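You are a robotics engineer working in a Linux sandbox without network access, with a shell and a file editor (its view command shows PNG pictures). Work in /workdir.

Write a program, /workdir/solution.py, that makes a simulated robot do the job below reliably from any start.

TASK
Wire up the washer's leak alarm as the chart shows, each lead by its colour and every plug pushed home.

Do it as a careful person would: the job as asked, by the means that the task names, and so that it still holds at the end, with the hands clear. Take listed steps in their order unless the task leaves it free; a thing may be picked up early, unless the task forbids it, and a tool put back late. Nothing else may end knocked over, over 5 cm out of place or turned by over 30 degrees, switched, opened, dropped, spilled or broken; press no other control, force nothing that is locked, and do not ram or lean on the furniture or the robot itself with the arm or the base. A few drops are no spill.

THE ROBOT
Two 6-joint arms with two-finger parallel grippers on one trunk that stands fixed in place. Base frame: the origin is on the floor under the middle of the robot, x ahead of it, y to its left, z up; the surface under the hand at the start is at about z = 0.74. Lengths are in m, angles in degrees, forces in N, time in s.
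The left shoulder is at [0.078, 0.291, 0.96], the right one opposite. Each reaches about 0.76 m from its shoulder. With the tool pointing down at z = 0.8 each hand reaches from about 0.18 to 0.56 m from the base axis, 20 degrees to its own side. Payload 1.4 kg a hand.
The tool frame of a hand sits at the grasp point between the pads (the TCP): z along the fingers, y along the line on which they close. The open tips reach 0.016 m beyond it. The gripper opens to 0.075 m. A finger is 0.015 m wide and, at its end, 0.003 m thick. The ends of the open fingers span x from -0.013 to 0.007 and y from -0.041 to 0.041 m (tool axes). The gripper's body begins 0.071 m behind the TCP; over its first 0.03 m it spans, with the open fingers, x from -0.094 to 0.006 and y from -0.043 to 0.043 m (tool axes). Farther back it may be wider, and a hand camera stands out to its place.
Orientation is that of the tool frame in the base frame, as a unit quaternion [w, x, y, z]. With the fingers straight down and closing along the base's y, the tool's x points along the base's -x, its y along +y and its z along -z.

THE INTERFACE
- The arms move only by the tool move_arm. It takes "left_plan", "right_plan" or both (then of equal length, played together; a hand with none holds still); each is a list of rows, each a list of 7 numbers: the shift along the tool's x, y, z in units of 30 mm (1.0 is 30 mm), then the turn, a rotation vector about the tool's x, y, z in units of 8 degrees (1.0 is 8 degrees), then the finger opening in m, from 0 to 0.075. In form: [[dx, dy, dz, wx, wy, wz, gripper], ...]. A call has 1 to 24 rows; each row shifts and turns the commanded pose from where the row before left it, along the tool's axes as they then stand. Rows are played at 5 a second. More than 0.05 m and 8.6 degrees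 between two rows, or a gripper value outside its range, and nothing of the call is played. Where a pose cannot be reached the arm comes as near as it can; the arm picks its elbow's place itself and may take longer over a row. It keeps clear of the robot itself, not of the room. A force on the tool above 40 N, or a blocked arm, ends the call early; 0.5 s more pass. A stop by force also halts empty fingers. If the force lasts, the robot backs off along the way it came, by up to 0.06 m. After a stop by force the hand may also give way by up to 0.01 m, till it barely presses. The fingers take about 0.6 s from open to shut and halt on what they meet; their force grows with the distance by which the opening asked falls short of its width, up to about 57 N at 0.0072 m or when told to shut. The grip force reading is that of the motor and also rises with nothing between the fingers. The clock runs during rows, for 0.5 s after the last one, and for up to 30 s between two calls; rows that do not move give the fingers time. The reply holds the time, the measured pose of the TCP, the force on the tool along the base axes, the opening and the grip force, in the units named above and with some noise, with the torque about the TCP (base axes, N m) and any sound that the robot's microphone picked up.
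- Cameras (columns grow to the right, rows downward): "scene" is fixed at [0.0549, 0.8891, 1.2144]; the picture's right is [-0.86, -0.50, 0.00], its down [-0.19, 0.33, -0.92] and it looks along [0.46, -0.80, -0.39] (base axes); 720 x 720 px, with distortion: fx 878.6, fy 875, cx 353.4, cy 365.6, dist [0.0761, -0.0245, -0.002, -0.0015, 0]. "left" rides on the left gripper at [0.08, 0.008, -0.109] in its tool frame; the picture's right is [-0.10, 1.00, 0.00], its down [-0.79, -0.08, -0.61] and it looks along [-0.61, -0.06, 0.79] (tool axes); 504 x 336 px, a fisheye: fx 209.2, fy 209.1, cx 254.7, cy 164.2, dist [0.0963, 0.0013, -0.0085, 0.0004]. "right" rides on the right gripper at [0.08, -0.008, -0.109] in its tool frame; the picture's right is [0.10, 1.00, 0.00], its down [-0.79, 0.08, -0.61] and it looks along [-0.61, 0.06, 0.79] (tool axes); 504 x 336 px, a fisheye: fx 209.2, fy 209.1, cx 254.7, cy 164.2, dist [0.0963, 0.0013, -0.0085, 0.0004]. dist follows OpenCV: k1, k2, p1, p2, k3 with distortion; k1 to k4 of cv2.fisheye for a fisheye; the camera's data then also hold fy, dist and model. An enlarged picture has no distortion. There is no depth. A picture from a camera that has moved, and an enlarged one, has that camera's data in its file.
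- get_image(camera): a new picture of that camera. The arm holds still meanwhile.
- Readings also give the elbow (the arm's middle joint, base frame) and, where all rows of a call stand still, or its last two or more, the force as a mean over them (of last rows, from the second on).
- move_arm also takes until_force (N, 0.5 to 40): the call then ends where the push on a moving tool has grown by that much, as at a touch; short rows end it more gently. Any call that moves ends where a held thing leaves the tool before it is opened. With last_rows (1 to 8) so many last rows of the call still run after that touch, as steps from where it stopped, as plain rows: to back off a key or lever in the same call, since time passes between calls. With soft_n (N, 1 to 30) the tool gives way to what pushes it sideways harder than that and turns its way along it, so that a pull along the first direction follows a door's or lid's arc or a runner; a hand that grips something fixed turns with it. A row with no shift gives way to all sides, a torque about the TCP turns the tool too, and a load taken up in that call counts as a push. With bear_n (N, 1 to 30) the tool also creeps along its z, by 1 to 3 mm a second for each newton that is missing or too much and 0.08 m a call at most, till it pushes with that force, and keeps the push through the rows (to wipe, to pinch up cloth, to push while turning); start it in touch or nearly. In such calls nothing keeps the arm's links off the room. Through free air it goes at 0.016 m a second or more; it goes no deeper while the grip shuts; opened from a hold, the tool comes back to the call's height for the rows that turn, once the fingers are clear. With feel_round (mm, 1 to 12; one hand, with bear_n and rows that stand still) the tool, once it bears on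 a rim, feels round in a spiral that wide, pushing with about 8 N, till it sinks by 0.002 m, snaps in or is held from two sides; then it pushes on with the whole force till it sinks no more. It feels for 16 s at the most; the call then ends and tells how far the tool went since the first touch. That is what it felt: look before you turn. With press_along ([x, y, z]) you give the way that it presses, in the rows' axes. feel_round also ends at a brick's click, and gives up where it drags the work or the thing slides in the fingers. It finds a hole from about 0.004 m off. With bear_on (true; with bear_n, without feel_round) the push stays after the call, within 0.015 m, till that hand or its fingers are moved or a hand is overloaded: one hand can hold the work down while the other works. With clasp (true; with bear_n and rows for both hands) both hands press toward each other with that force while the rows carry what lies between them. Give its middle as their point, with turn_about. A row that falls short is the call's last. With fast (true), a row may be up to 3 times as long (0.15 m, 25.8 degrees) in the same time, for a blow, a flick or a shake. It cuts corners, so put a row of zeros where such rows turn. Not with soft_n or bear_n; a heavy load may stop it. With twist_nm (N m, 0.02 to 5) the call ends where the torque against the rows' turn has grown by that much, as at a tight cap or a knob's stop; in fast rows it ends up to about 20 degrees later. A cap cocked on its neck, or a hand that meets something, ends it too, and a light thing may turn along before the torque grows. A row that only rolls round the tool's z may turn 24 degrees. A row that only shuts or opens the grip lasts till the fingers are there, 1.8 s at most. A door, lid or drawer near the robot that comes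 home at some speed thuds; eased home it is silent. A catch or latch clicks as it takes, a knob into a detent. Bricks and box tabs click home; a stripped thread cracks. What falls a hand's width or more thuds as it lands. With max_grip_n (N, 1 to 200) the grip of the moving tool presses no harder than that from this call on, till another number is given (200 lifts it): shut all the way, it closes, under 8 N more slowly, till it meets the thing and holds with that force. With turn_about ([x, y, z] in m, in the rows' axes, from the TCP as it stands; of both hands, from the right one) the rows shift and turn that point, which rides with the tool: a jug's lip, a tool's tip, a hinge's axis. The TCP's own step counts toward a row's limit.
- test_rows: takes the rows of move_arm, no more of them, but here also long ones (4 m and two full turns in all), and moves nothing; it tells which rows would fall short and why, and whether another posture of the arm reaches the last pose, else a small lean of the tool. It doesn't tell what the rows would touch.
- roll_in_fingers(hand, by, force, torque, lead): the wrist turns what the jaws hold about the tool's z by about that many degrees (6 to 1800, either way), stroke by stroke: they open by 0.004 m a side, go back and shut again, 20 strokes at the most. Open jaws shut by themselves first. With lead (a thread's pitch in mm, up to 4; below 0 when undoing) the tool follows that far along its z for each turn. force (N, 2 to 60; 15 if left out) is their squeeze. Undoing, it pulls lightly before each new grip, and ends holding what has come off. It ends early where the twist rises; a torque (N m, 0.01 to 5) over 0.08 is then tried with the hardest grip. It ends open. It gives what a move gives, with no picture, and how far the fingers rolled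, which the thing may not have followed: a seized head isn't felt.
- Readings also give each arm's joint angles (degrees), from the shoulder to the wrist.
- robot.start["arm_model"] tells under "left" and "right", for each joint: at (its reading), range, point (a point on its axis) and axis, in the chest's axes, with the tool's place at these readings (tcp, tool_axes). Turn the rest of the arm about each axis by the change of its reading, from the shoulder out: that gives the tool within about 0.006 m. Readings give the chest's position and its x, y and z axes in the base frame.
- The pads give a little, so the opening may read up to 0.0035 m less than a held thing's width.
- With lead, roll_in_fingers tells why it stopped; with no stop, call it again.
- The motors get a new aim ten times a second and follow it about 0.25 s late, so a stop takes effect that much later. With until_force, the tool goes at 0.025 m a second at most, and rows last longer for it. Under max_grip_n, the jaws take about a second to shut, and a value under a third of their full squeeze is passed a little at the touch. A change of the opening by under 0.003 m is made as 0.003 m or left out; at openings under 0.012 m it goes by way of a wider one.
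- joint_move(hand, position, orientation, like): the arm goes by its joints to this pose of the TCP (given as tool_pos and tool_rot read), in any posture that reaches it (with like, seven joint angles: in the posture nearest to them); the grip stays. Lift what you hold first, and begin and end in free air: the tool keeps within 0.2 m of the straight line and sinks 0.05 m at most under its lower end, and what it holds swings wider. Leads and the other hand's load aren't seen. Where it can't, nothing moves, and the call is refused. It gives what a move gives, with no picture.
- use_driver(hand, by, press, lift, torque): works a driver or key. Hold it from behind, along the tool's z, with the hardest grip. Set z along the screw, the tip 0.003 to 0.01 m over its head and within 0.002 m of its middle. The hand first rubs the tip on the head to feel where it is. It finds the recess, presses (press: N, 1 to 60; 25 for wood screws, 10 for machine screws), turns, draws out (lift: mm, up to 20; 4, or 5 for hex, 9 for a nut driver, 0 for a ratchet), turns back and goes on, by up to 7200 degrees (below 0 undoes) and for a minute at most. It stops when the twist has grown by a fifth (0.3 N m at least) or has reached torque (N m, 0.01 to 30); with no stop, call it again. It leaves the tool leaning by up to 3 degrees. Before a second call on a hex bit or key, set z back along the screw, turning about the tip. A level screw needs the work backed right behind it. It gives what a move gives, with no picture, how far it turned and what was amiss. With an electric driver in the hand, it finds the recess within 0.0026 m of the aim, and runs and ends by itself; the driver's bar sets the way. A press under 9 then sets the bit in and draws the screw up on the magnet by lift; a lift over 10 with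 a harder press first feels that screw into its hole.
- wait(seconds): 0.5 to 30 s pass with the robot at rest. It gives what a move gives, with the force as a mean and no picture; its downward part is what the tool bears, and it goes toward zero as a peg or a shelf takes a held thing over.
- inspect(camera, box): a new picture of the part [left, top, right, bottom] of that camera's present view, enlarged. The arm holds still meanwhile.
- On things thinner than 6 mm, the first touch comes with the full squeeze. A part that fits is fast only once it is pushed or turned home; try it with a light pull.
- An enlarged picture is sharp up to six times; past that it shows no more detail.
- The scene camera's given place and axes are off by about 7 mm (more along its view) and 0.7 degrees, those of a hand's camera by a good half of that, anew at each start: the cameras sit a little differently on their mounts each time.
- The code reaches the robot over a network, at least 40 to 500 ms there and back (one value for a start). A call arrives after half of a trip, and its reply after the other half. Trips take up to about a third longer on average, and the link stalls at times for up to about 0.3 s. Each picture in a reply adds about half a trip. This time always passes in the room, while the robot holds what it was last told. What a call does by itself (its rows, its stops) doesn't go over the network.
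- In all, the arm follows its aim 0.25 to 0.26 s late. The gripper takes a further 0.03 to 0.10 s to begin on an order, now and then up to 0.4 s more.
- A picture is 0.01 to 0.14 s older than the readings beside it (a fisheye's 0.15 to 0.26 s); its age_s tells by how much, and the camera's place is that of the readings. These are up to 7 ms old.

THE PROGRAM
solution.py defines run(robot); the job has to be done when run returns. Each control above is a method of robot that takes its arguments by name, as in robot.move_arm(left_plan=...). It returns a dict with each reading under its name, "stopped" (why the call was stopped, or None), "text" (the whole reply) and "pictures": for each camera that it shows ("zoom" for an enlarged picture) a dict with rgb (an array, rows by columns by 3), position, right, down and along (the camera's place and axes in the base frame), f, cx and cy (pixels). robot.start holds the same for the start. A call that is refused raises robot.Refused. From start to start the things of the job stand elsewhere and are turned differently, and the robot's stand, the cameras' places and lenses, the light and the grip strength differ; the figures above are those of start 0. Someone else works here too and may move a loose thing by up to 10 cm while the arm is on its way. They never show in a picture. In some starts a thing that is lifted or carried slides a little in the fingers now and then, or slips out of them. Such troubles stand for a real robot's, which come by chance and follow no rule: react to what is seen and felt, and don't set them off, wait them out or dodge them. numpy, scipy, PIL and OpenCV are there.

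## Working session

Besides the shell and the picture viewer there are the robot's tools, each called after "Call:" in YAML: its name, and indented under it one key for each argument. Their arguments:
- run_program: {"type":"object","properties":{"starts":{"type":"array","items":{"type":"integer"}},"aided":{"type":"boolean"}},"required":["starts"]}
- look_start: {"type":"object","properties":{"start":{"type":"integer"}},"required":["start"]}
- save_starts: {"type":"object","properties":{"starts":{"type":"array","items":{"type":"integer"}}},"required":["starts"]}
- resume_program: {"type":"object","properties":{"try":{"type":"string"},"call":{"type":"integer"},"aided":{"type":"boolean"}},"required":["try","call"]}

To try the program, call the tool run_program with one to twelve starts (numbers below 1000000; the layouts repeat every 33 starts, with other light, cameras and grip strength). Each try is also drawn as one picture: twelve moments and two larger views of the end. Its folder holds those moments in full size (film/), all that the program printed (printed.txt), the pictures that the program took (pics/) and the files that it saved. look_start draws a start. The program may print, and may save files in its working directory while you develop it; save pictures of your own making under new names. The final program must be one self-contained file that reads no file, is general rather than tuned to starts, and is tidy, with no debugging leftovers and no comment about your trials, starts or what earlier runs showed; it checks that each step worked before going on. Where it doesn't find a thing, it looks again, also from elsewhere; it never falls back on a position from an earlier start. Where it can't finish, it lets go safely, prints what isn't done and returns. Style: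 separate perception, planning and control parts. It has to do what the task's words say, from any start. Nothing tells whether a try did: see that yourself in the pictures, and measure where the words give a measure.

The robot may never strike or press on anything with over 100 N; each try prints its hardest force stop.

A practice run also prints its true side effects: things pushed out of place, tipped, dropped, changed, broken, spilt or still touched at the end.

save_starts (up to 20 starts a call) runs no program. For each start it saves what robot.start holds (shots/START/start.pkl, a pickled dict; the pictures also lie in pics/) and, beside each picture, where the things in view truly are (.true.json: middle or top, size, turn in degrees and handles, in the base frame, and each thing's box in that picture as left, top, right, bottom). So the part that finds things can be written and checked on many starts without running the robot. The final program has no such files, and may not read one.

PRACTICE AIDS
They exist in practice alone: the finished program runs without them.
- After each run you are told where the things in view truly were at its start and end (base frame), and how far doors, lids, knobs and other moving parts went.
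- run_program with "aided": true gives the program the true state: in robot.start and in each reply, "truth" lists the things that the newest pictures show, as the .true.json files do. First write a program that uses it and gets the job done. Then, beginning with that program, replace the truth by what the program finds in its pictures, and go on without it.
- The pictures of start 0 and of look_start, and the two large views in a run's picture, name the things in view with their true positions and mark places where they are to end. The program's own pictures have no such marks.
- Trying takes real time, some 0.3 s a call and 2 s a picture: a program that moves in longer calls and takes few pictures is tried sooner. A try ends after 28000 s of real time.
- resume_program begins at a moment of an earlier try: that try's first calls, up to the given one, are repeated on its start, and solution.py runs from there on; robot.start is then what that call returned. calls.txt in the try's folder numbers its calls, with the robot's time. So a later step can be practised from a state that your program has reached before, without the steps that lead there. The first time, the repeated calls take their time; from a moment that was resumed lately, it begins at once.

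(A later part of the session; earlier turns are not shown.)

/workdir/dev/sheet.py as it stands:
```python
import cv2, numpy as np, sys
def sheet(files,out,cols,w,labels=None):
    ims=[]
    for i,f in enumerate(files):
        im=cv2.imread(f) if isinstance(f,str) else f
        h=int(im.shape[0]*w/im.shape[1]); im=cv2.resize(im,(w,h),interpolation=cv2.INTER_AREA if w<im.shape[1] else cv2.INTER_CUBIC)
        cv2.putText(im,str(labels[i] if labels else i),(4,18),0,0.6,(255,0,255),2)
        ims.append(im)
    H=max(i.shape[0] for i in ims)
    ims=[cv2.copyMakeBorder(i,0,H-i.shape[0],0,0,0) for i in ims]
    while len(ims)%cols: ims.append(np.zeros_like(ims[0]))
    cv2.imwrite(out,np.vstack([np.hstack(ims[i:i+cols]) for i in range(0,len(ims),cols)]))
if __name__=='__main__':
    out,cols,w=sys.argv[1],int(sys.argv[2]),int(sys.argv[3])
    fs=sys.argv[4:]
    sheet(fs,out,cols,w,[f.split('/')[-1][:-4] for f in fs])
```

```bash
cd /workdir; cat src/d_table.py src/f_plan.py
```

```text
# ======================================================================================
# Perception: the leads on the table
# ======================================================================================

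Sighting = namedtuple("Sighting", "colour middle yaw score view")


def patch(xs, ys, mirrored=True):
    """Points (m) on a small grid given in mm, on both sides of the x axis if mirrored."""
    return np.array([(x, s * y, 0) for x in xs for y in ys for s in ((1, -1) if mirrored else (1,))]) * MM


# Round the middle of a lying plug: where its colour should show (weight above 0) and where not.
PLUG_PATTERN = [(1.0, patch(range(-10, 11, 4), (1, 4.5))), (-0.7, patch(range(-10, 11, 4), (10, 12))),
                (-0.45, patch((23, 26), (1, 4))), (0.45, patch(range(-32, -19, 3), (0.7,))),
                (-0.5, patch((-30, -26, -22), (7, 9)))]


def disc(radius):
    return cv2.getStructuringElement(cv2.MORPH_ELLIPSE, (2 * radius + 1,) * 2)


def hidden_parts(picture, solids):
    """A mask of what the hand itself and these solids cover in the picture."""
    mask = np.zeros(picture.rgb.shape[:2], np.uint8)
    half = picture.opening / MM / 2
    shapes = [picture.fingers((FINGER_CORNERS + [0, half, 0]) * [1, s, 1] * MM) for s in (1, -1)]
    shapes.append(Solid(picture.fingers, HAND_PARTS[0]).lattice(0.05))
    shapes += [picture.pose.inv(solid.lattice(0.03)) for solid in solids]
    for points in shapes:
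        points = points[points[:, 2] > 0.01]
        if len(points) > 2:
            cv2.fillConvexPoly(mask, cv2.convexHull(picture.pixels(points).round().astype(np.int32)), 1)
    return cv2.dilate(mask, np.ones((7, 7), np.uint8))


class TopView:
    """A picture of the table round a point, straightened to a view from above at one pixel per mm."""

    def __init__(self, picture, centre, half, solids):
        self.picture, self.origin = picture, centre[:2] - half
        steps = np.arange(0, 2 * half, MM)
        grid = np.stack(np.broadcast_arrays(self.origin[0] + steps[None], self.origin[1] + steps[:, None],
                                            TABLE_Z + 6 * MM), -1)
        uv = picture.pixels(picture.pose.inv(grid))
        self.shown = (picture.inside(uv, 1) & (sample(hidden_parts(picture, solids), uv) == 0)).astype(np.float32)
        self.rgb = sample(picture.balanced, uv)
        other = (self.shown * (table_likeness(self.rgb) < 0.5)).astype(np.uint8)
        bulky = cv2.dilate(cv2.erode(other, disc(19), borderValue=0), disc(27))
        self.shown *= 1 - bulky
        self.maps = {colour: likeness(self.rgb, colour) * self.shown for colour in PIN_LENGTH}
        self.leads = np.max(list(self.maps.values()), 0)
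        self.bare = table_likeness(self.rgb) * self.shown

    def at(self, image, points):
        uv = (points[..., :2] - self.origin) / MM
        inside = ((uv >= 0) & (uv <= len(image) - 1)).all(-1)
        return sample(image, uv.reshape(-1, uv.shape[-2], 2)).reshape(inside.shape) * inside

    def plugs(self, colour):
        """The plugs of this colour that lie in view."""
        own = self.maps[colour]
        blobs, found = cv2.GaussianBlur(own, (0, 0), 4.5), []
        yaws = np.radians(np.arange(0, 360, 4.0))
        turns = np.array([rot(UP * yaw) for yaw in yaws])
        shifts = patch(range(-9, 10, 2), np.arange(-3, 3.1, 1.5), False)
        for _ in range(12):
            _, peak, _, place = cv2.minMaxLoc(blobs)
            if peak < 0.55:
                break
            cv2.circle(blobs, place, 13, 0.0, -1)
            spot = np.r_[self.origin + np.array(place) * MM, TABLE_Z + BODY_RADIUS * MM]
            scores = sum(weight * self.at(own, spot + (shifts[:, None] + points) @ turns.transpose(0, 2, 1)[:, None])
                         .mean(-1) for weight, points in PLUG_PATTERN)
            scores = cv2.blur(np.r_[scores[-1:], scores, scores[:1]], (1, 3))[1:-1]
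            turn, shift = np.unravel_index(scores.argmax(), scores.shape)
            middle = spot + turns[turn] @ shifts[shift]
            around = middle + patch(range(-24, 25, 6), (11, 16, 21)) @ turns[turn].T
            if scores.max() > 0.8 and self.at(self.bare, around).mean() > 0.3:
                found.append(Sighting(colour, middle, yaws[turn], float(scores.max()), self))
        return distinct(found)

    def cable_near(self, colour, point, yaw):
        """The point and direction of the cable that runs closest to an expected one; None if there is none."""
        ridge = cv2.GaussianBlur(self.maps[colour], (0, 0), 1.2)
        offsets, turns = np.meshgrid(np.arange(-25, 25.1, 0.5) * MM, np.radians(np.arange(-36, 37, 3.0)))
        middles = point + offsets[..., None] * heading(yaw + np.pi / 2)
        lines = middles[:, :, None] + heading(yaw + turns)[:, :, None] * np.arange(-12, 13, 3)[:, None] * MM
        scores = self.at(ridge, lines).mean(-1) - 10 * np.abs(offsets) - 0.2 * np.abs(turns)
        best = np.unravel_index(scores.argmax(), scores.shape)
        return (middles[best], yaw + turns[best]) if scores.max() > 0.25 else None

    def clutter(self, point, yaw, radius):
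        """How much of the room for the fingers beside a plug or cable is taken (0 to 1)."""
        room = point + patch(range(-14, 9, 2), np.arange(radius + 3.5, 17.1, 1.5)) @ rot(UP * yaw).T
        return float(np.mean(self.at(self.leads, room) + 0.1 * (1 - self.at(self.shown, room))))

    def trace(self, colour, point, yaw, length):
        """Follows a cable from a point in the direction yaw; returns points 5 mm apart."""
        ridge, points = cv2.GaussianBlur(self.maps[colour], (0, 0), 1.6), [point]
        bends = np.linspace(-0.5, 0.5, 21)
        while len(points) * 5 * MM < length:
            rays = heading(yaw + bends)[:, None] * np.array([4, 7, 10, 13, 16])[:, None] * MM
            scores = self.at(ridge, points[-1] + rays) @ [0.3, 0.25, 0.2, 0.15, 0.1] - 0.3 * bends**2
            if scores.max() < 0.2:
                break
            yaw += bends[scores.argmax()]
            points.append(points[-1] + 5 * MM * heading(yaw))
        return np.array(points)


def distinct(sightings):
    """Of sightings of the same plug, the best."""
    kept = []
    for sighting in sorted(sightings, key=lambda s: -s.score):
        if all(s.colour != sighting.colour or
               Solid(Pose(rot(UP * s.yaw), s.middle), [(-30, -8, -9), (20, 8, 9)]).distance(sighting.middle) > 0
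               for s in kept):
            kept.append(sighting)
    return kept


def measure_plug(picture, colour, guess, height_doubt, pitch_doubt):
    """Fits a plug that is about level, at about the guess's height. Its pose is in the base frame."""
    def prior(plug):
        plug = picture.pose @ plug
        return [(plug([-BODY_LENGTH / 2 * MM, 0, 0])[2] - guess.p[2]) / height_doubt, plug.R[2, 0] / pitch_doubt]

    fit = fit_plug(picture, colour, picture.pose.inv @ guess, prior)
    return fit._replace(pose=picture.pose @ fit.pose)


def measure_gap(picture, colour, seat):
    """How far a plug stands out of its socket (seat: its pose at home, in the camera); None if there is none."""
    def prior(plug):
        plug = seat.inv @ plug
        return np.r_[plug([4 * MM, 0, 0])[1:] / (0.4 * MM), plug.R[1:, 0] / 0.04]

    fits = [fit_plug(picture, colour, seat @ Pose(p=[-gap, 0, 0]), prior, reaches=(2.5, 1.0, 0.6))
            for gap in np.arange(0, PIN_LENGTH[colour], 4.0) * MM]
    best = max(fits, key=lambda fit: fit.seen + fit.rear)
    body = sample(picture.balanced, picture.pixels(best.pose(patch(range(-24, -11, 3), (1, 4))))[None])
    if likeness(body, colour).mean() < 0.5 or best.seen < 0.25:
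        return None
    return float(-(seat.inv @ best.pose).p[0])


# ======================================================================================
# Planning: where to look, what to take and which way to go
# ======================================================================================

OPEN = 0.024  # the fingers' opening round a plug
HOVER = 0.045
GRIP_TILTS = np.radians([30, 36])
GRIP_SETBACK = 10.5 * MM  # of the fingertips from a plug's middle, so that the fingers stay off the housings
HARDEST_PUSH, TABLE_TOUCH = 25.0, 4.0
PLUG_WIDTHS = (0.0108, 0.0141)  # what the opening reads with a plug in the fingers
SOCKET_SURROUNDINGS = np.array([(0, y, z) for y in (-0.12, 0.12) for z in (-0.02, 0.04)])

# Where to pinch a lead: a point, the direction towards the plug's pin, and how far behind the plug's middle it is.
Handle = namedtuple("Handle", "point yaw behind")
Grasp = namedtuple("Grasp", "hand handle yaw tilt")


def hand_points(opening, holding):
    """Points of the hand (finger frame) that must keep clear of things."""
    levels = FINGER_CORNERS.reshape(-1, 4, 3) + [0, opening / MM / 2, 0]
    finger = np.linspace(levels[:-1], levels[1:], 4).reshape(-1, 3) * MM
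    parts = [finger, finger * [1, -1, 1]] + [Solid(Pose(), part).lattice(0.025) for part in HAND_PARTS]
    if holding:
        parts.append(held_pose(-2.5 * MM, 15.5 * MM, GRIP_TILTS[0])(patch(range(-30, 15, 11), (5,))))
    return np.vstack(parts)


EMPTY_HAND, FULL_HAND = hand_points(OPEN, False), hand_points(2 * BODY_RADIUS * MM, True)


def pinch_pose(point, yaw, tilt, depth):
    """The fingers astride a point, their lowest corner this far below it."""
    axes = tool_axes(yaw, tilt)
    return Pose(axes, point - GRIP_SETBACK * heading(yaw) - depth * UP - axes @ FINGER_TIP)


def grasp_pose(grasp):
    return pinch_pose(grasp.handle.point, grasp.yaw, grasp.tilt, BODY_RADIUS * MM)


def lying_hold(fingers, middle):
    """The pose, between fingers that stand on the table, of a plug that lies with its middle about there."""
    x, _, z = fingers.inv([*middle[:2], fingers(FINGER_TIP)[2] + BODY_RADIUS * MM])
    return held_pose(x, z, np.arcsin(-fingers.R[2, 0]))


def within_reach(hand, points, yaws, tilt):
    """A quick test of many grasps at once, a little on the safe side."""
    wrist = points - (0.22 * np.sin(tilt) - 0.02) * heading(yaws) + (0.22 * np.cos(tilt) + 0.03) * UP
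    away = wrist - hand.chain.points[1]
    distance = np.linalg.norm(away, axis=-1)
    return (distance > 0.17) & (distance < 0.48) & (np.abs(wrap(yaws - yaw_of(away))) < np.radians(85))


class Scene:
    """What is known of the work place."""

    def __init__(self, calibration):
        self.calibration, self.hands = calibration, calibration.hands
        self.chart = None
        self.plugged = {}  # for each socket with a plug in it: whether that is known to be home
        self.views = []  # of the table, the newest first

    @property
    def board(self):
        return self.calibration.board

    def seat(self, socket, board=None):
        """The pose of a plug that is home in this socket."""
        return (board or self.board) @ Pose(p=[0, SOCKETS[socket].y * MM, 0])

    def solids(self, without=None):
        board = self.board
        solids = [Solid(board, part) for part in BOARD_PARTS]
        solids += [Solid(self.seat(socket, board), [(-40, -7, -7), (0, 7, 7)])
                   for socket in self.plugged if socket != without]
        return solids + ([Solid(self.chart, CHART_SOLID)] if self.chart else [])

    def clearance(self, poses, body=EMPTY_HAND, without=None):
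        points = np.vstack([pose(body) for pose in poses])
        return min(solid.distance(points).min() for solid in self.solids(without))

    def bareness(self, points):
        """How bare the table was at these points when they were last seen (0 where never)."""
        bare = np.zeros(points.shape[:-1])
        for view in self.views[::-1]:
            bare = np.where(view.at(view.shown, points) > 0.99, view.at(view.bare, points), bare)
        return bare

    def viewpoints(self, point, distances, elevations, yaw=0.0, hands=None):
        """Hands and joint readings that show a point below the fingers, the best first."""
        hands = hands or sorted(self.hands, key=lambda hand: np.linalg.norm(hand.chain.shoulder - point))
        for elevation in np.radians(elevations):
            for hand in hands:
                for distance in distances:
                    axes = tool_axes(yaw, np.radians(77) - elevation)
                    eye = point - distance * (np.cos(elevation) * heading(yaw) - np.sin(elevation) * UP)
                    pose = Pose(axes, eye - axes @ hand.fingers.inv.p)
                    q = hand.solve(pose, margin=0.1) if eye[0] > 0.16 else None
                    if q is not None and self.clearance([pose]) > 0.025:
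                        yield hand, q

    def route(self, hand, q_from, q_to, holding=False):
        """Joint readings to pass through on a free way; a held lead stays low and goes round the board."""
        start, goal, board = hand.pose(q_from), hand.pose(q_to), self.board
        body = FULL_HAND if holding else EMPTY_HAND
        needed = min(0.025, self.clearance([start, goal], body) - 2 * MM)
        a, b = board.inv([start.p, goal.p])
        ways = [[]]
        if holding:
            side = max(a[1], 0.36) if a[1] > 0 else min(a[1], -0.435)
            if a[0] > -0.05:
                ways = [board([(min(b[0], -0.1), a[1], a[2])])] + ways
            ways += [board([(a[0] + dx, side, a[2] + dz), (min(b[0], -0.1), side, a[2] + dz)])
                     for dz in (0, 0.03, 0.06) for dx in (0, -0.05)]
        ways += [[(p[0] - back, p[1], max(p[2], TABLE_Z + height)) for p in (start.p, goal.p)]
                 for height in (0.11, 0.16, 0.22) for back in (0, 0.05, 0.1)]
        for way in ways:
            lengths = np.cumsum(np.linalg.norm(np.diff([start.p, *way, goal.p], axis=0), axis=1)) + 1e-9
            blends = [q_from + share * (q_to - q_from) for share in lengths[:-1] / lengths[-1]]
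            stops = [hand.solve(Pose(hand.pose(q).R, p), q) for q, p in zip(blends, way)] + [q_to]
            if any(q is None for q in stops):
                continue
            poses = [hand.pose(q) for pair in zip([q_from] + stops, stops) for q in hand.line(*pair, 0.02)]
            if self.clearance(poses, body) >= needed:
                return stops
        return None

    def can_grasp(self, grasp):
        pose = grasp_pose(grasp)
        poses = [pose, pose.shifted(HOVER / 2 * UP), pose.shifted(HOVER * UP)]
        return (all(grasp.hand.solve(each, margin=0.12) is not None for each in poses[::2])
                and self.clearance(poses) > 5 * MM)

    def can_push(self, hand, socket, tilt):
        seat = self.seat(socket)
        middle = seat([-BODY_LENGTH / 2 * MM, 0, 0])
        q = hand.solve(pinch_pose(middle, yaw_of(seat.R[:, 0]), tilt, 7 * MM), margin=0.3)
        return q is not None and hand.chain.allows(q + hand.strain(q, middle, HARDEST_PUSH * seat.R[:, 0]), 0.1)

    def plan_connection(self, plugs, sockets, most_clutter):
        """The best way to take one of these plugs to one of these sockets: cost, grasp and socket; or None."""
        options = []
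        for plug in plugs:
            clutter = plug.view.clutter(plug.middle, plug.yaw, BODY_RADIUS)
            for socket in sockets if clutter <= most_clutter else ():
                place = self.seat(socket).p
                options += [(3 * clutter + np.linalg.norm(place - plug.middle) + 2 * (tilt - GRIP_TILTS[0])
                             + abs(place[1] - hand.chain.shoulder[1]) + 0.05 * abs(wrap(plug.yaw)),
                             Grasp(hand, Handle(plug.middle, plug.yaw, 0.0), plug.yaw, tilt), socket)
                            for hand in self.hands for tilt in GRIP_TILTS]
        for cost, grasp, socket in sorted(options, key=lambda option: option[0]):
            if self.can_grasp(grasp) and self.can_push(grasp.hand, socket, grasp.tilt):
                return cost, grasp, socket
        return None

    def handles(self, plug):
        """The places where this plug's lead may be pinched, each with the clutter round it."""
        view = plug.view
        yield Handle(plug.middle, plug.yaw, 0.0), view.clutter(plug.middle, plug.yaw, BODY_RADIUS)
        cable = view.trace(plug.colour, plug.middle - 0.02 * heading(plug.yaw), plug.yaw + np.pi, 0.19)
        for k in range(4, len(cable) - 2, 3):
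            yaw = yaw_of(cable[k - 2] - cable[k + 2])
            yield Handle(cable[k], yaw, 0.02 + 5 * MM * k), view.clutter(cable[k], yaw, 3.0)

    def plan_shift(self, plugs, sockets, anchors, tried):
        """How to bring a plug that cannot be taken as it lies to a better place: a grasp and its final pose.

        anchors are the sockets that already hold this lead; tried are the points pinched so far.
        """
        board = self.board
        places = board(np.array([(x, y, -SOCKET_HEIGHT + BODY_RADIUS) for x in range(-220, 121, 20)
                                 for y in range(-500, 461, 20) if x < -75 or not -430 < y < 350]) * MM)
        places = places[places[:, 0] > 0.33]
        for anchor in anchors:
            places = places[np.linalg.norm(places - self.seat(anchor)([-0.06, 0, 0]), axis=1) < 0.25]
        options = []
        for plug in plugs:
            far = places[np.linalg.norm(places - plug.middle, axis=1) > 0.035]
            room = 1 - self.bareness(far[:, None] + patch(range(-24, 25, 6), range(3, 28, 6))).mean(1)
            for handle, clutter in self.handles(plug):
                for ends, yaws in outcomes(handle, plug, far):
                    cost = (3 * clutter + 4 * room + 1.5 * np.linalg.norm(ends - handle.point, axis=1)
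                            + 0.15 * np.abs(wrap(yaws)) + 1.5 * handle.behind + self.awkwardness(far, yaws, sockets)
                            + 0.3 * sum(np.linalg.norm(point - handle.point) < 0.02 for point in tried))
                    for hand in self.hands:
                        for flip in (0, np.pi):
                            for tilt in np.radians([15, 30, 36]):
                                fit = (within_reach(hand, handle.point, handle.yaw + flip, tilt)
                                       & within_reach(hand, ends, yaws + flip, tilt))
                                options += [(cost[k] + 0.3 * tilt + 0.03 * flip,
                                             Grasp(hand, handle, handle.yaw + flip, tilt), ends[k], yaws[k] + flip)
                                            for k in np.flatnonzero(fit)[np.argsort(cost[fit])[:2]]]
        for _, grasp, end, yaw in sorted(options, key=lambda option: option[0])[:300]:
            final = grasp._replace(handle=grasp.handle._replace(point=end), yaw=yaw)
            if self.can_grasp(grasp) and self.can_grasp(final):
                return grasp, final
        return None

    def awkwardness(self, places, yaws, sockets):
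        """How far plugs at these places are from being easily taken to one of the sockets."""
        return np.min([np.linalg.norm(places - self.seat(socket).p, axis=1)
                       + 1.0 * ~within_reach(hand, places, yaws, GRIP_TILTS[0])
                       + 2.0 * ~within_reach(hand, self.seat(socket).p, 0.0, GRIP_TILTS[0])
                       for socket in sockets for hand in self.hands], 0)


def outcomes(handle, plug, places):
    """Where a handle has to go, and how it is turned there, to bring the plug to each of these places."""
    if not handle.behind:
        for turn in np.radians(np.arange(-150, 151, 30)):
            yield places, np.full(len(places), handle.yaw + turn)
        return
    trailing = yaw_of(plug.middle - places)
    lag = wrap(handle.yaw - trailing)
    pulled = np.linalg.norm(places - plug.middle, axis=1)
    yaws = handle.yaw - lag + 2 * np.arctan(np.tan(lag / 2) * np.exp(-pulled / (handle.behind + 0.05)))
    yield places - handle.behind * heading(yaws), yaws
```

```bash
cd /workdir; cat src/g_arm.py dev/hook.py dev/lib.py
```

```text
# ======================================================================================
# Control
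# ======================================================================================

ROW_SHIFT, ROW_TURN, MOST_ROWS = 0.03, np.radians(8), 24
WIDE_OPEN = 0.075
MOST_SAG = np.radians(1.5)
FRICTION = np.radians([0.17, 0.75, 0.4, 0.5, 0.4, 0.35])  # how far a joint trails its command


class Setback(Exception):
    """A step did not work out; the job goes on from a new look."""


class Stopped(Setback):
    """The robot ended a move early."""


class Arm:
    """Moves one arm in terms of its joint readings and takes its pictures."""

    def __init__(self, robot, side):
        self.robot, self.side = robot, side
        self.hand = Hand(robot.start, side)
        self.chain, self.sounds = self.hand.chain, []
        self.note(robot.start)
        self.aim, self.opening = self.q, WIDE_OPEN
        self.sag, self.friction = np.zeros(6), FRICTION.copy()
        self.lens = Picture(robot.start["pictures"][side])
        self.gain = white_balance(self.lens)

    @property
    def pose(self):
        return self.hand.pose(self.q)

    @property
    def snapped(self):
        return self.sounds[-1:] == ["snap"]

    def note(self, reply):
        q = np.radians(np.array(reply[self.side + "_joint angles"])[JOINTS])
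        pose, slopes = self.chain.slopes(q)
        self.q = q + np.linalg.pinv(slopes[3:]) @ (np.array(reply[self.side + "_tool_pos"]) - pose.p)
        self.width = reply[self.side + "_gripper_width"]
        self.listen(reply)

    def listen(self, reply):
        for line in reply.get("text", "").splitlines():
            if line.startswith("heard"):
                self.sounds += re.findall("snap|pop", line.replace("click", "snap"))

    def rows(self, path):
        """The rows that lead the command through these joint angles, with the angles reached by each."""
        rows, q, pose = [], self.aim, self.chain.pose(self.aim)
        for goal in path:
            whole = self.chain.pose(goal).minus(pose)
            count = int(max(np.linalg.norm(whole[3:]) / 0.046, np.linalg.norm(whole[:3]) / ROW_TURN)) + 1
            for q_next in np.linspace(q, goal, count + 1)[1:]:
                following = self.chain.pose(q_next)
                step = pose.inv @ following
                rows.append((np.r_[step.p / ROW_SHIFT, rotvec(step.R) / ROW_TURN, self.opening].tolist(), q_next))
                q, pose = q_next, following
        return rows

    def follow(self, path):
        """Plays the commands. Raises Stopped if the robot ends the move early."""
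        rows = self.rows(path)
        for first in range(0, len(rows), MOST_ROWS):
            part = rows[first:first + MOST_ROWS]
            reply = self.robot.move_arm(**{self.side + "_plan": [row for row, _ in part]})
            self.note(reply)
            self.aim = part[-1][1]
            if reply["stopped"]:
                self.restart("now the measured one" in reply["stopped"])
                raise Stopped(reply["stopped"].split(";")[0])

    def restart(self, known):
        """Makes the command equal to where the arm is."""
        self.aim = self.q
        if not known:
            pose, like = self.chain.pose(self.q), np.insert(np.degrees(self.q), 2, 0.0)
            self.note(self.robot.joint_move(hand=self.side, position=pose.p.tolist(), like=like.tolist(),
                                            orientation=np.roll(Rotation.from_matrix(pose.R).as_quat(), 1).tolist()))

    def lead(self, q_from, q_to):
        """How far the command has to run ahead for the joints to come from one place to the other."""
        change = q_to - q_from
        return np.where(np.abs(change) > np.radians(0.07), self.sag + self.friction * np.sign(change),
                        np.clip(self.aim - self.q, self.sag - self.friction, self.sag + self.friction))

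    def move(self, goals, step=0.035, rest=0, free=True):
        """Goes in straight lines through these joint readings; free says that nothing is touched at the end."""
        path = [self.q]
        for goal in goals:
            path += self.hand.line(path[-1], goal, step)
        commands = [b + self.lead(a, b) for a, b in zip(path, path[1:])]
        before, way = self.q, np.sign(path[-1] - path[-2])
        self.follow(commands + commands[-1:] * rest)
        lag = self.aim - self.q
        if free and np.abs(lag - self.sag).max() > np.radians(6):
            self.restart(False)
            raise Setback(f"the {self.side} arm did not get where it was sent")
        if free:
            moved = np.abs(self.q - before) > np.radians(0.25)
            surprise = np.where(moved, lag - self.sag - self.friction * way, 0.0)
            self.friction = np.clip(self.friction + 0.1 * surprise * way, 0.4 * FRICTION, 2.5 * FRICTION)
            sag = np.clip(self.sag + 0.5 * surprise, lag - 1.3 * self.friction, lag + 1.3 * self.friction)
            self.sag = np.clip(sag, -MOST_SAG, MOST_SAG)

    def joints(self, pose):
        q = self.hand.solve(pose, self.q, 0.02)
        if q is None:
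            q = self.hand.solve(pose, None, 0.02)
        if q is None:
            raise Setback(f"a place is out of the {self.side} arm's reach")
        return q

    def reach(self, *poses, **options):
        self.move([self.joints(pose) for pose in poses], **options)

    def settle(self, pose, tolerance, tries=4, step=0.012):
        """Corrects until the fingers are within tolerance (along the base axes) of the pose."""
        for _ in range(tries):
            if (np.abs(self.pose.p - pose.p) < tolerance).all():
                break
            self.reach(pose, step=step, rest=1)

    def press(self, steps, point, direction):
        """Passes through poses, each with a force along a direction at a point of the finger frame."""
        commands, q = [], self.q
        for pose, force in steps:
            before, q = q, self.joints(pose)
            commands.append(q + self.sag + self.friction * np.sign(q - before) * (force == 0)
                            + self.hand.strain(q, pose(point), force * direction))
        if not all(self.chain.allows(command, 0.0) for command in commands):
            raise Setback(f"the {self.side} arm cannot press so hard there")
        self.follow(commands)

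    def grip(self, opening):
        self.opening = opening
        for _ in range(3):
            with suppress(Stopped):
                return self.follow([self.aim] * 2)
        raise Setback(f"the {self.side} fingers are hindered")

    def look(self, points=None, margin=4):
        """An enlarged picture that shows these points (base frame) as far as possible, or else the whole view."""
        height, width = self.lens.rgb.shape[:2]
        box = [0, 0, width, height]
        if points is not None:
            uv = self.lens.pixels(self.hand.camera(self.q).inv(points))
            low, high = np.clip([uv.min(0) - margin, uv.max(0) + margin], 0, [width, height])
            half = np.minimum(np.maximum((high - low) / 2, max(42, 0.2 * (high - low).max())), [width / 2, height / 2])
            middle = np.clip((low + high) / 2, half, [width, height] - half)
            box = [int(v) for v in np.r_[middle - half, middle + half]]
        reply = self.robot.inspect(camera=self.side, box=box)
        self.listen(reply)
        picture = Picture(reply["pictures"]["zoom"])
        picture.q = self.chain.solve(picture.read @ self.hand.mount.inv, self.q, -1.0)
        picture.pose = self.hand.camera(picture.q)
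        picture.balanced = balanced(picture.rgb, self.gain)
        picture.fingers, picture.opening = self.hand.fingers, self.width
        return picture




# ---------------------------------------------------------------- dev hook
import pickle, traceback, builtins
np.set_printoptions(precision=4, suppress=True, linewidth=170)
def ypr(R): return Rotation.from_matrix(R).as_euler('ZYX',degrees=True).round(1)
_LAST=[None]; _PUSH=[]; _LOG=[]; _N=[0]; _F=open('log.txt','w'); _CALL=[0,0.]; _SUM=[]
def log(*a): _F.write(f'[{_CALL[0]} p{_N[0]}] '+' '.join(str(x) for x in a)+'\n'); _F.flush()
def print(*a): log('PRINT',*a); _SUM.append(' '.join(str(x) for x in a)[:110])
def mm(v): return (np.asarray(v)/MM).round(1)
def _pack(o):
    if isinstance(o,Pose): return ('pose',o.R,o.p)
    if isinstance(o,Picture): return ('pic',o.serial)
    if isinstance(o,tuple) and hasattr(o,'_fields'): return {k:_pack(v) for k,v in zip(o._fields,o) if k not in('view','hand')}
    if isinstance(o,(list,tuple)): return [_pack(v) for v in o]
    if isinstance(o,Solid): return ('solid',o.pose.R,o.pose.p,np.array([o.low,o.high])/MM)
    if isinstance(o,(Hand,Arm)): return o.side
    if isinstance(o,(TopView,Job,Scene)) or callable(o): return None
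    return o
def _wrap(owner,name,show=None,store=True,before=None):
    f=owner[name] if isinstance(owner,dict) else getattr(owner,name)
    static=not isinstance(owner,dict) and isinstance(owner.__dict__[name],staticmethod)
    def g(*a,**k):
        if before: log(name,before(*a,**k))
        r=f(*a,**k)
        if store: _LOG.append((name,_CALL[0],_pack(a),_pack(r)))
        if show:
            t=show(r,*a,**k)
            if t is not None: log(' ',name,t)
        return r
    if isinstance(owner,dict): owner[name]=g
    else: setattr(owner,name,staticmethod(g) if static else g)
_look=Arm.look
def _l(self,*a,**k):
    P=_look(self,*a,**k); _N[0]+=1; P.serial=_N[0]
    _LOG.append(('look',_CALL[0],P.serial,self.side,self.gain,{k:_pack(v) for k,v in P.__dict__.items() if k not in('rgb','balanced')})); return P
Arm.look=_l
G=globals()
_wrap(G,'fit_fingers',lambda r,p,t,o:None if r is None and log('NO FINGERS') else mm(r.p-t.p) if r else None)
_wrap(G,'locate_face',lambda r,*a:'NONE' if r is None else f'{len(r.marks)} marks {[m[-6:] for m in r.marks if m in SOCKETS]} e {r.error:.2f}')
_wrap(G,'fit_held',lambda r,p,c,t,g:f'{mm(r.pose.p)} {ypr(r.pose.R)[1]} from {mm(g.p)} {ypr(g.R)[1]} q {r.front:.2f} {r.rear:.2f} {r.seen:.2f} dtip {mm((g.inv@r.pose)([.014,0,0])-[.014,0,0])}')
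_wrap(G,'measure_plug',lambda r,p,c,g,*a:f'{r.pose.p} {ypr(r.pose.R)} d {mm(r.pose.p-g.p)} q {r.front:.2f} {r.rear:.2f} {r.seen:.2f}')
_wrap(G,'measure_gap',lambda r,*a:'NONE' if r is None else mm(r))
_wrap(TopView,'__init__')
_wrap(Job,'survey',lambda r,j,p,*a:f"{p[:2].round(2)} "+'; '.join(f'{s.colour[:3]} {s.middle[0]:.3f},{s.middle[1]:.3f} {np.degrees(wrap(s.yaw)):.0f} s{s.score:.2f} c{s.view.clutter(s.middle,s.yaw,BODY_RADIUS):.2f}' for s in j.fresh if s.view is j.scene.views[0]),False)
def _g(g): return f'{g.hand.side} {g.handle.point[:2].round(3)} yaw {np.degrees(wrap(g.yaw)):.0f} tilt {np.degrees(g.tilt):.0f} behind {g.handle.behind:.3f}'
_wrap(Job,'connect',None,False,lambda j,c,g,s:f'===== {c} -> {s} '+_g(g))
_wrap(Job,'shift',None,False,lambda j,c,g,f:(_SUM.append('shift '+c),f'===== {c} '+_g(g)+' TO '+_g(f))[1])
_wrap(Job,'push_again',None,False,lambda j,c,s:(_SUM.append('again '+s),f'===== {c} {s}')[1])
_wrap(Arm,'grip',lambda r,a,o:f'w {mm(a.width)} z {mm(a.pose.p[2]-TABLE_Z)} F {_LAST[0][a.side+"_wrist_force"]}' if o==0 else None,False)
_wrap(Arm,'settle',lambda r,a,p,t,**k:f'{mm(a.pose.p-p.p)} {np.degrees(a.pose.minus(p)[:3]).round(1)}',False)
_wrap(Job,'wiggle',lambda r,a,h,p,s,f,*x:_PUSH.append(f'{f:.0f}'+'!,'*a.snapped) or f'F {f} {a.sounds} encgap {mm(-(s.inv@a.pose@h.pose).p[0])} w {mm(a.width)}',False)
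_wrap(Job,'sight_seat',lambda r,j,a,h,s:f'front {mm((r.inv@a.pose@h.pose).p)} tip {mm((r.inv@a.pose@h.pose)([PIN_LENGTH[h.colour]*MM,0,0])[1:])} yp {ypr((r.inv@a.pose@h.pose).R)[:2]}',False)
class _P(pickle.Pickler):
    def persistent_id(s,o):
        if isinstance(o,type) and G.get(o.__name__) is o and o.__module__==Job.__module__: return 'C'+o.__name__
        if isinstance(o,_Robot): return 'R'
        if isinstance(o,TopView): return 'N'
def snapshot(tag,*a):
    with open(f'state{_CALL[0]}{tag}.pkl','wb') as f: _P(f).dump((JOB,a))
def restore(path,robot):
    global JOB
    class U(pickle.Unpickler):
        def persistent_load(s,i): return G[i[1:]] if i[0]=='C' else robot if i=='R' else None
    JOB,a=U(open(path,'rb')).load(); JOB.scene.views=[]; JOB.fresh=[]; return JOB,a
def _snap(name):
    f=getattr(Job,name)
    def g(s,*a): snapshot(name,*a); return f(s,*a)
    setattr(Job,name,g)
for _n in('press_home','step','enter'): _snap(_n)
class _Robot:
    def __init__(s,r): s.r=r; s.start=r.start; s.Refused=r.Refused
    def __getattr__(s,n):
        f=getattr(s.r,n)
        def g(**k):
            o=f(**k); _CALL[0]+=1; _LAST[0]=o; _CALL[1]=o.get('clock',0)
            if n=='inspect' and o.get('truth') and _TRUTH[0]:
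                T=o['truth']; T=T['things'] if isinstance(T,dict) else T
                T=[t for t in T if t['name']==_TRUTH[0]+' plug']
                if T: t=max(T,key=lambda t:t['centre'][2]-abs(t['centre'][1]-_TRUTH[1])); log('   TRUE',t['centre'],'yaw',t['yaw']+90,'tilt',t['tilt'],t['foot_top_z'])
                _TRUTH[0]=None
            if n!='inspect':
                x=[l for l in o['text'].split('\n') if not l.startswith(('left','right','chest','clock','heard','stop'))]
                if x or o['stopped']: log('  ROBOT',n,(o['stopped'] or '')[:90],x)
            return o
        return g
_TRUTH=[None,0]
_lah=Job.look_at_held
def _l2(arm,h):
    _TRUTH[:]=h.colour,arm.pose.p[1]; g=h.pose; r=_lah(arm,h); P=arm.pose@h.pose
    log('   hold',mm(h.pose.p),ypr(h.pose.R)[1],'moved',mm((g.inv@h.pose).p),'setback',mm((P([-.0135,0,0])-arm.pose(FINGER_TIP))@P.R[:,0]),ypr(P.R)[:2]); return r
Job.look_at_held=staticmethod(_l2)
_run=run
def run(robot):
    global JOB
    init=Job.__init__
    def i2(s,r):
        global JOB
        JOB=s; init(s,r)
    Job.__init__=i2
    try: _run(_Robot(robot))
    except BaseException: builtins.print(traceback.format_exc()[-900:]); log(traceback.format_exc())
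    st={k:v for k,v in robot.start.items() if k!='pictures'}
    pickle.dump((st,_LOG,None if JOB.scene is None else JOB.scene.calibration.state),open('log.pkl','wb'))
    builtins.print('pushes',' '.join(_PUSH),'home',sum(JOB.scene.plugged.values()) if JOB.scene else None,'|',' | '.join(_SUM)[:700])
import glob,pickle,sys,time
exec(''.join(open(f).read() for f in sorted(glob.glob('/workdir/src/*.py'))))
np.set_printoptions(precision=4, suppress=True, linewidth=170)
sys.path.insert(0,'/workdir/dev')
from sheet import sheet
def bgr(im): return cv2.cvtColor(np.ascontiguousarray(im),cv2.COLOR_RGB2BGR)
def ypr(R): return Rotation.from_matrix(R).as_euler('ZYX',degrees=True).round(2)
def draw_plug(P,plug,im=None,col=(0,255,255),k=2):
    im=cv2.resize(bgr(P.rgb),None,fx=k,fy=k,interpolation=cv2.INTER_CUBIC) if im is None else im
    pts,_=plug_outline(P,plug)
    for u in P.pixels(plug(pts)): cv2.circle(im,tuple(((u+.5)*k*16-8).round().astype(int)),16,col,-1,cv2.LINE_AA,4)
    u=P.pixels(plug([.014,0,0])); cv2.drawMarker(im,tuple(((u+.5)*k).astype(int)),(255,0,255),cv2.MARKER_CROSS,10)
    return im
def revive(d):
    P=Picture.__new__(Picture); P.__dict__.update(d)
    for k in ('read','pose','fingers'): setattr(P,k,Pose(*d[k]))
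    return P
def load_survey(path):
    S=pickle.load(open(path,'rb')); out={}
    for k,d in S.items():
        if k in('start','state'): out[k]=d; continue
        side='left' if k.startswith('left') else 'right'
        P=out[k]=revive(d); P.side=side
        P.balanced=balanced(P.rgb,white_balance(Picture(S['start']['pictures'][side])))
    return out
def up(P): return bgr(P.balanced.astype('uint8'))[::-1,::-1].copy()
def grid(ims,path,cols,w,h,names=None):
    rows=(len(ims)+cols-1)//cols; out=np.full((rows*h,cols*w,3),60,'uint8')
    for i,im in enumerate(ims):
        s=min(w/im.shape[1],h/im.shape[0]); im=cv2.resize(im,(int(im.shape[1]*s),int(im.shape[0]*s)),interpolation=cv2.INTER_AREA if s<1 else cv2.INTER_CUBIC)
        if im.ndim==2: im=cv2.cvtColor(im,cv2.COLOR_GRAY2BGR)
        y,x=i//cols*h,i%cols*w; out[y:y+im.shape[0],x:x+im.shape[1]]=im
        if names: cv2.putText(out,str(names[i]),(x+3,y+14),0,.5,(255,0,255),2)
    cv2.imwrite(path,out)
COLS={'blue':(255,80,0),'red':(0,0,255),'yellow':(0,200,255),'green':(0,160,0),'black':(0,0,0)}
def draw_top(V,plugs=None):
    im=bgr((V.rgb*(.35+.65*V.shown[...,None])).astype('uint8'))
    px=lambda p:tuple(((p[:2]-V.origin)/MM).round().astype(int))
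    for c in COLS:
        for s in (V.plugs(c) if plugs is None else [p for p in plugs if p.colour==c]):
            cv2.arrowedLine(im,px(s.middle),px(s.middle+.035*heading(s.yaw)),(255,0,255),1,cv2.LINE_AA)
            for p in V.trace(c,s.middle-.022*heading(s.yaw),s.yaw+np.pi,.2): cv2.circle(im,px(p),1,(255,255,255),-1)
    return np.ascontiguousarray(im.transpose(1,0,2)[::-1,::-1])
class Run:
    def __init__(s,name):
        s.dir=glob.glob(f'/workdir/runs/{name}')[0]; s.start,s.log,s.state=pickle.load(open(s.dir+'/log.pkl','rb'))
        s.files=sorted(glob.glob(s.dir+'/pics/*zoom.png')); s.meta={e[2]:e for e in s.log if e[0]=='look'}; s.off=len(s.files)-len(s.meta)
    def pic(s,n):
        _,call,_,side,gain,d=s.meta[n]; P=Picture.__new__(Picture); P.__dict__.update({k:s.un(v) for k,v in d.items()})
        P.rgb=cv2.imread(s.files[n-1+s.off])[...,::-1].copy(); P.balanced=balanced(P.rgb,gain); P.side=side; P.call=call; return P
    def un(s,o):
        if isinstance(o,tuple):
            if o[0]=='pose': return Pose(o[1],o[2])
            if o[0]=='pic': return s.pic(o[1])
            if o[0]=='solid': return Solid(Pose(o[1],o[2]),o[3])
        if isinstance(o,list): return [s.un(v) for v in o]
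        if isinstance(o,dict): return {k:s.un(v) for k,v in o.items()}
        return o
    def calls(s,name,pics=None):
        def ser(a):
            for v in a:
                if isinstance(v,tuple) and v[0]=='pic': return v[1]
                if isinstance(v,list) and ser(v): return ser(v)
        for e in s.log:
            if e[0]==name and (pics is None or ser(e[2]) in pics): yield ser(e[2]),s.un(e[2]),s.un(e[3])
def crop_plug(P,plug,k=2,half=30):
    im=draw_plug(P,plug,k=k); c=P.pixels(plug([-.012,0,0]))*k; h=int(half*MM*P.focal[0]/plug.p[2]*k)
    return cv2.getRectSubPix(im,(2*h,2*h),tuple(map(float,c)))[::-1,::-1].copy()
```

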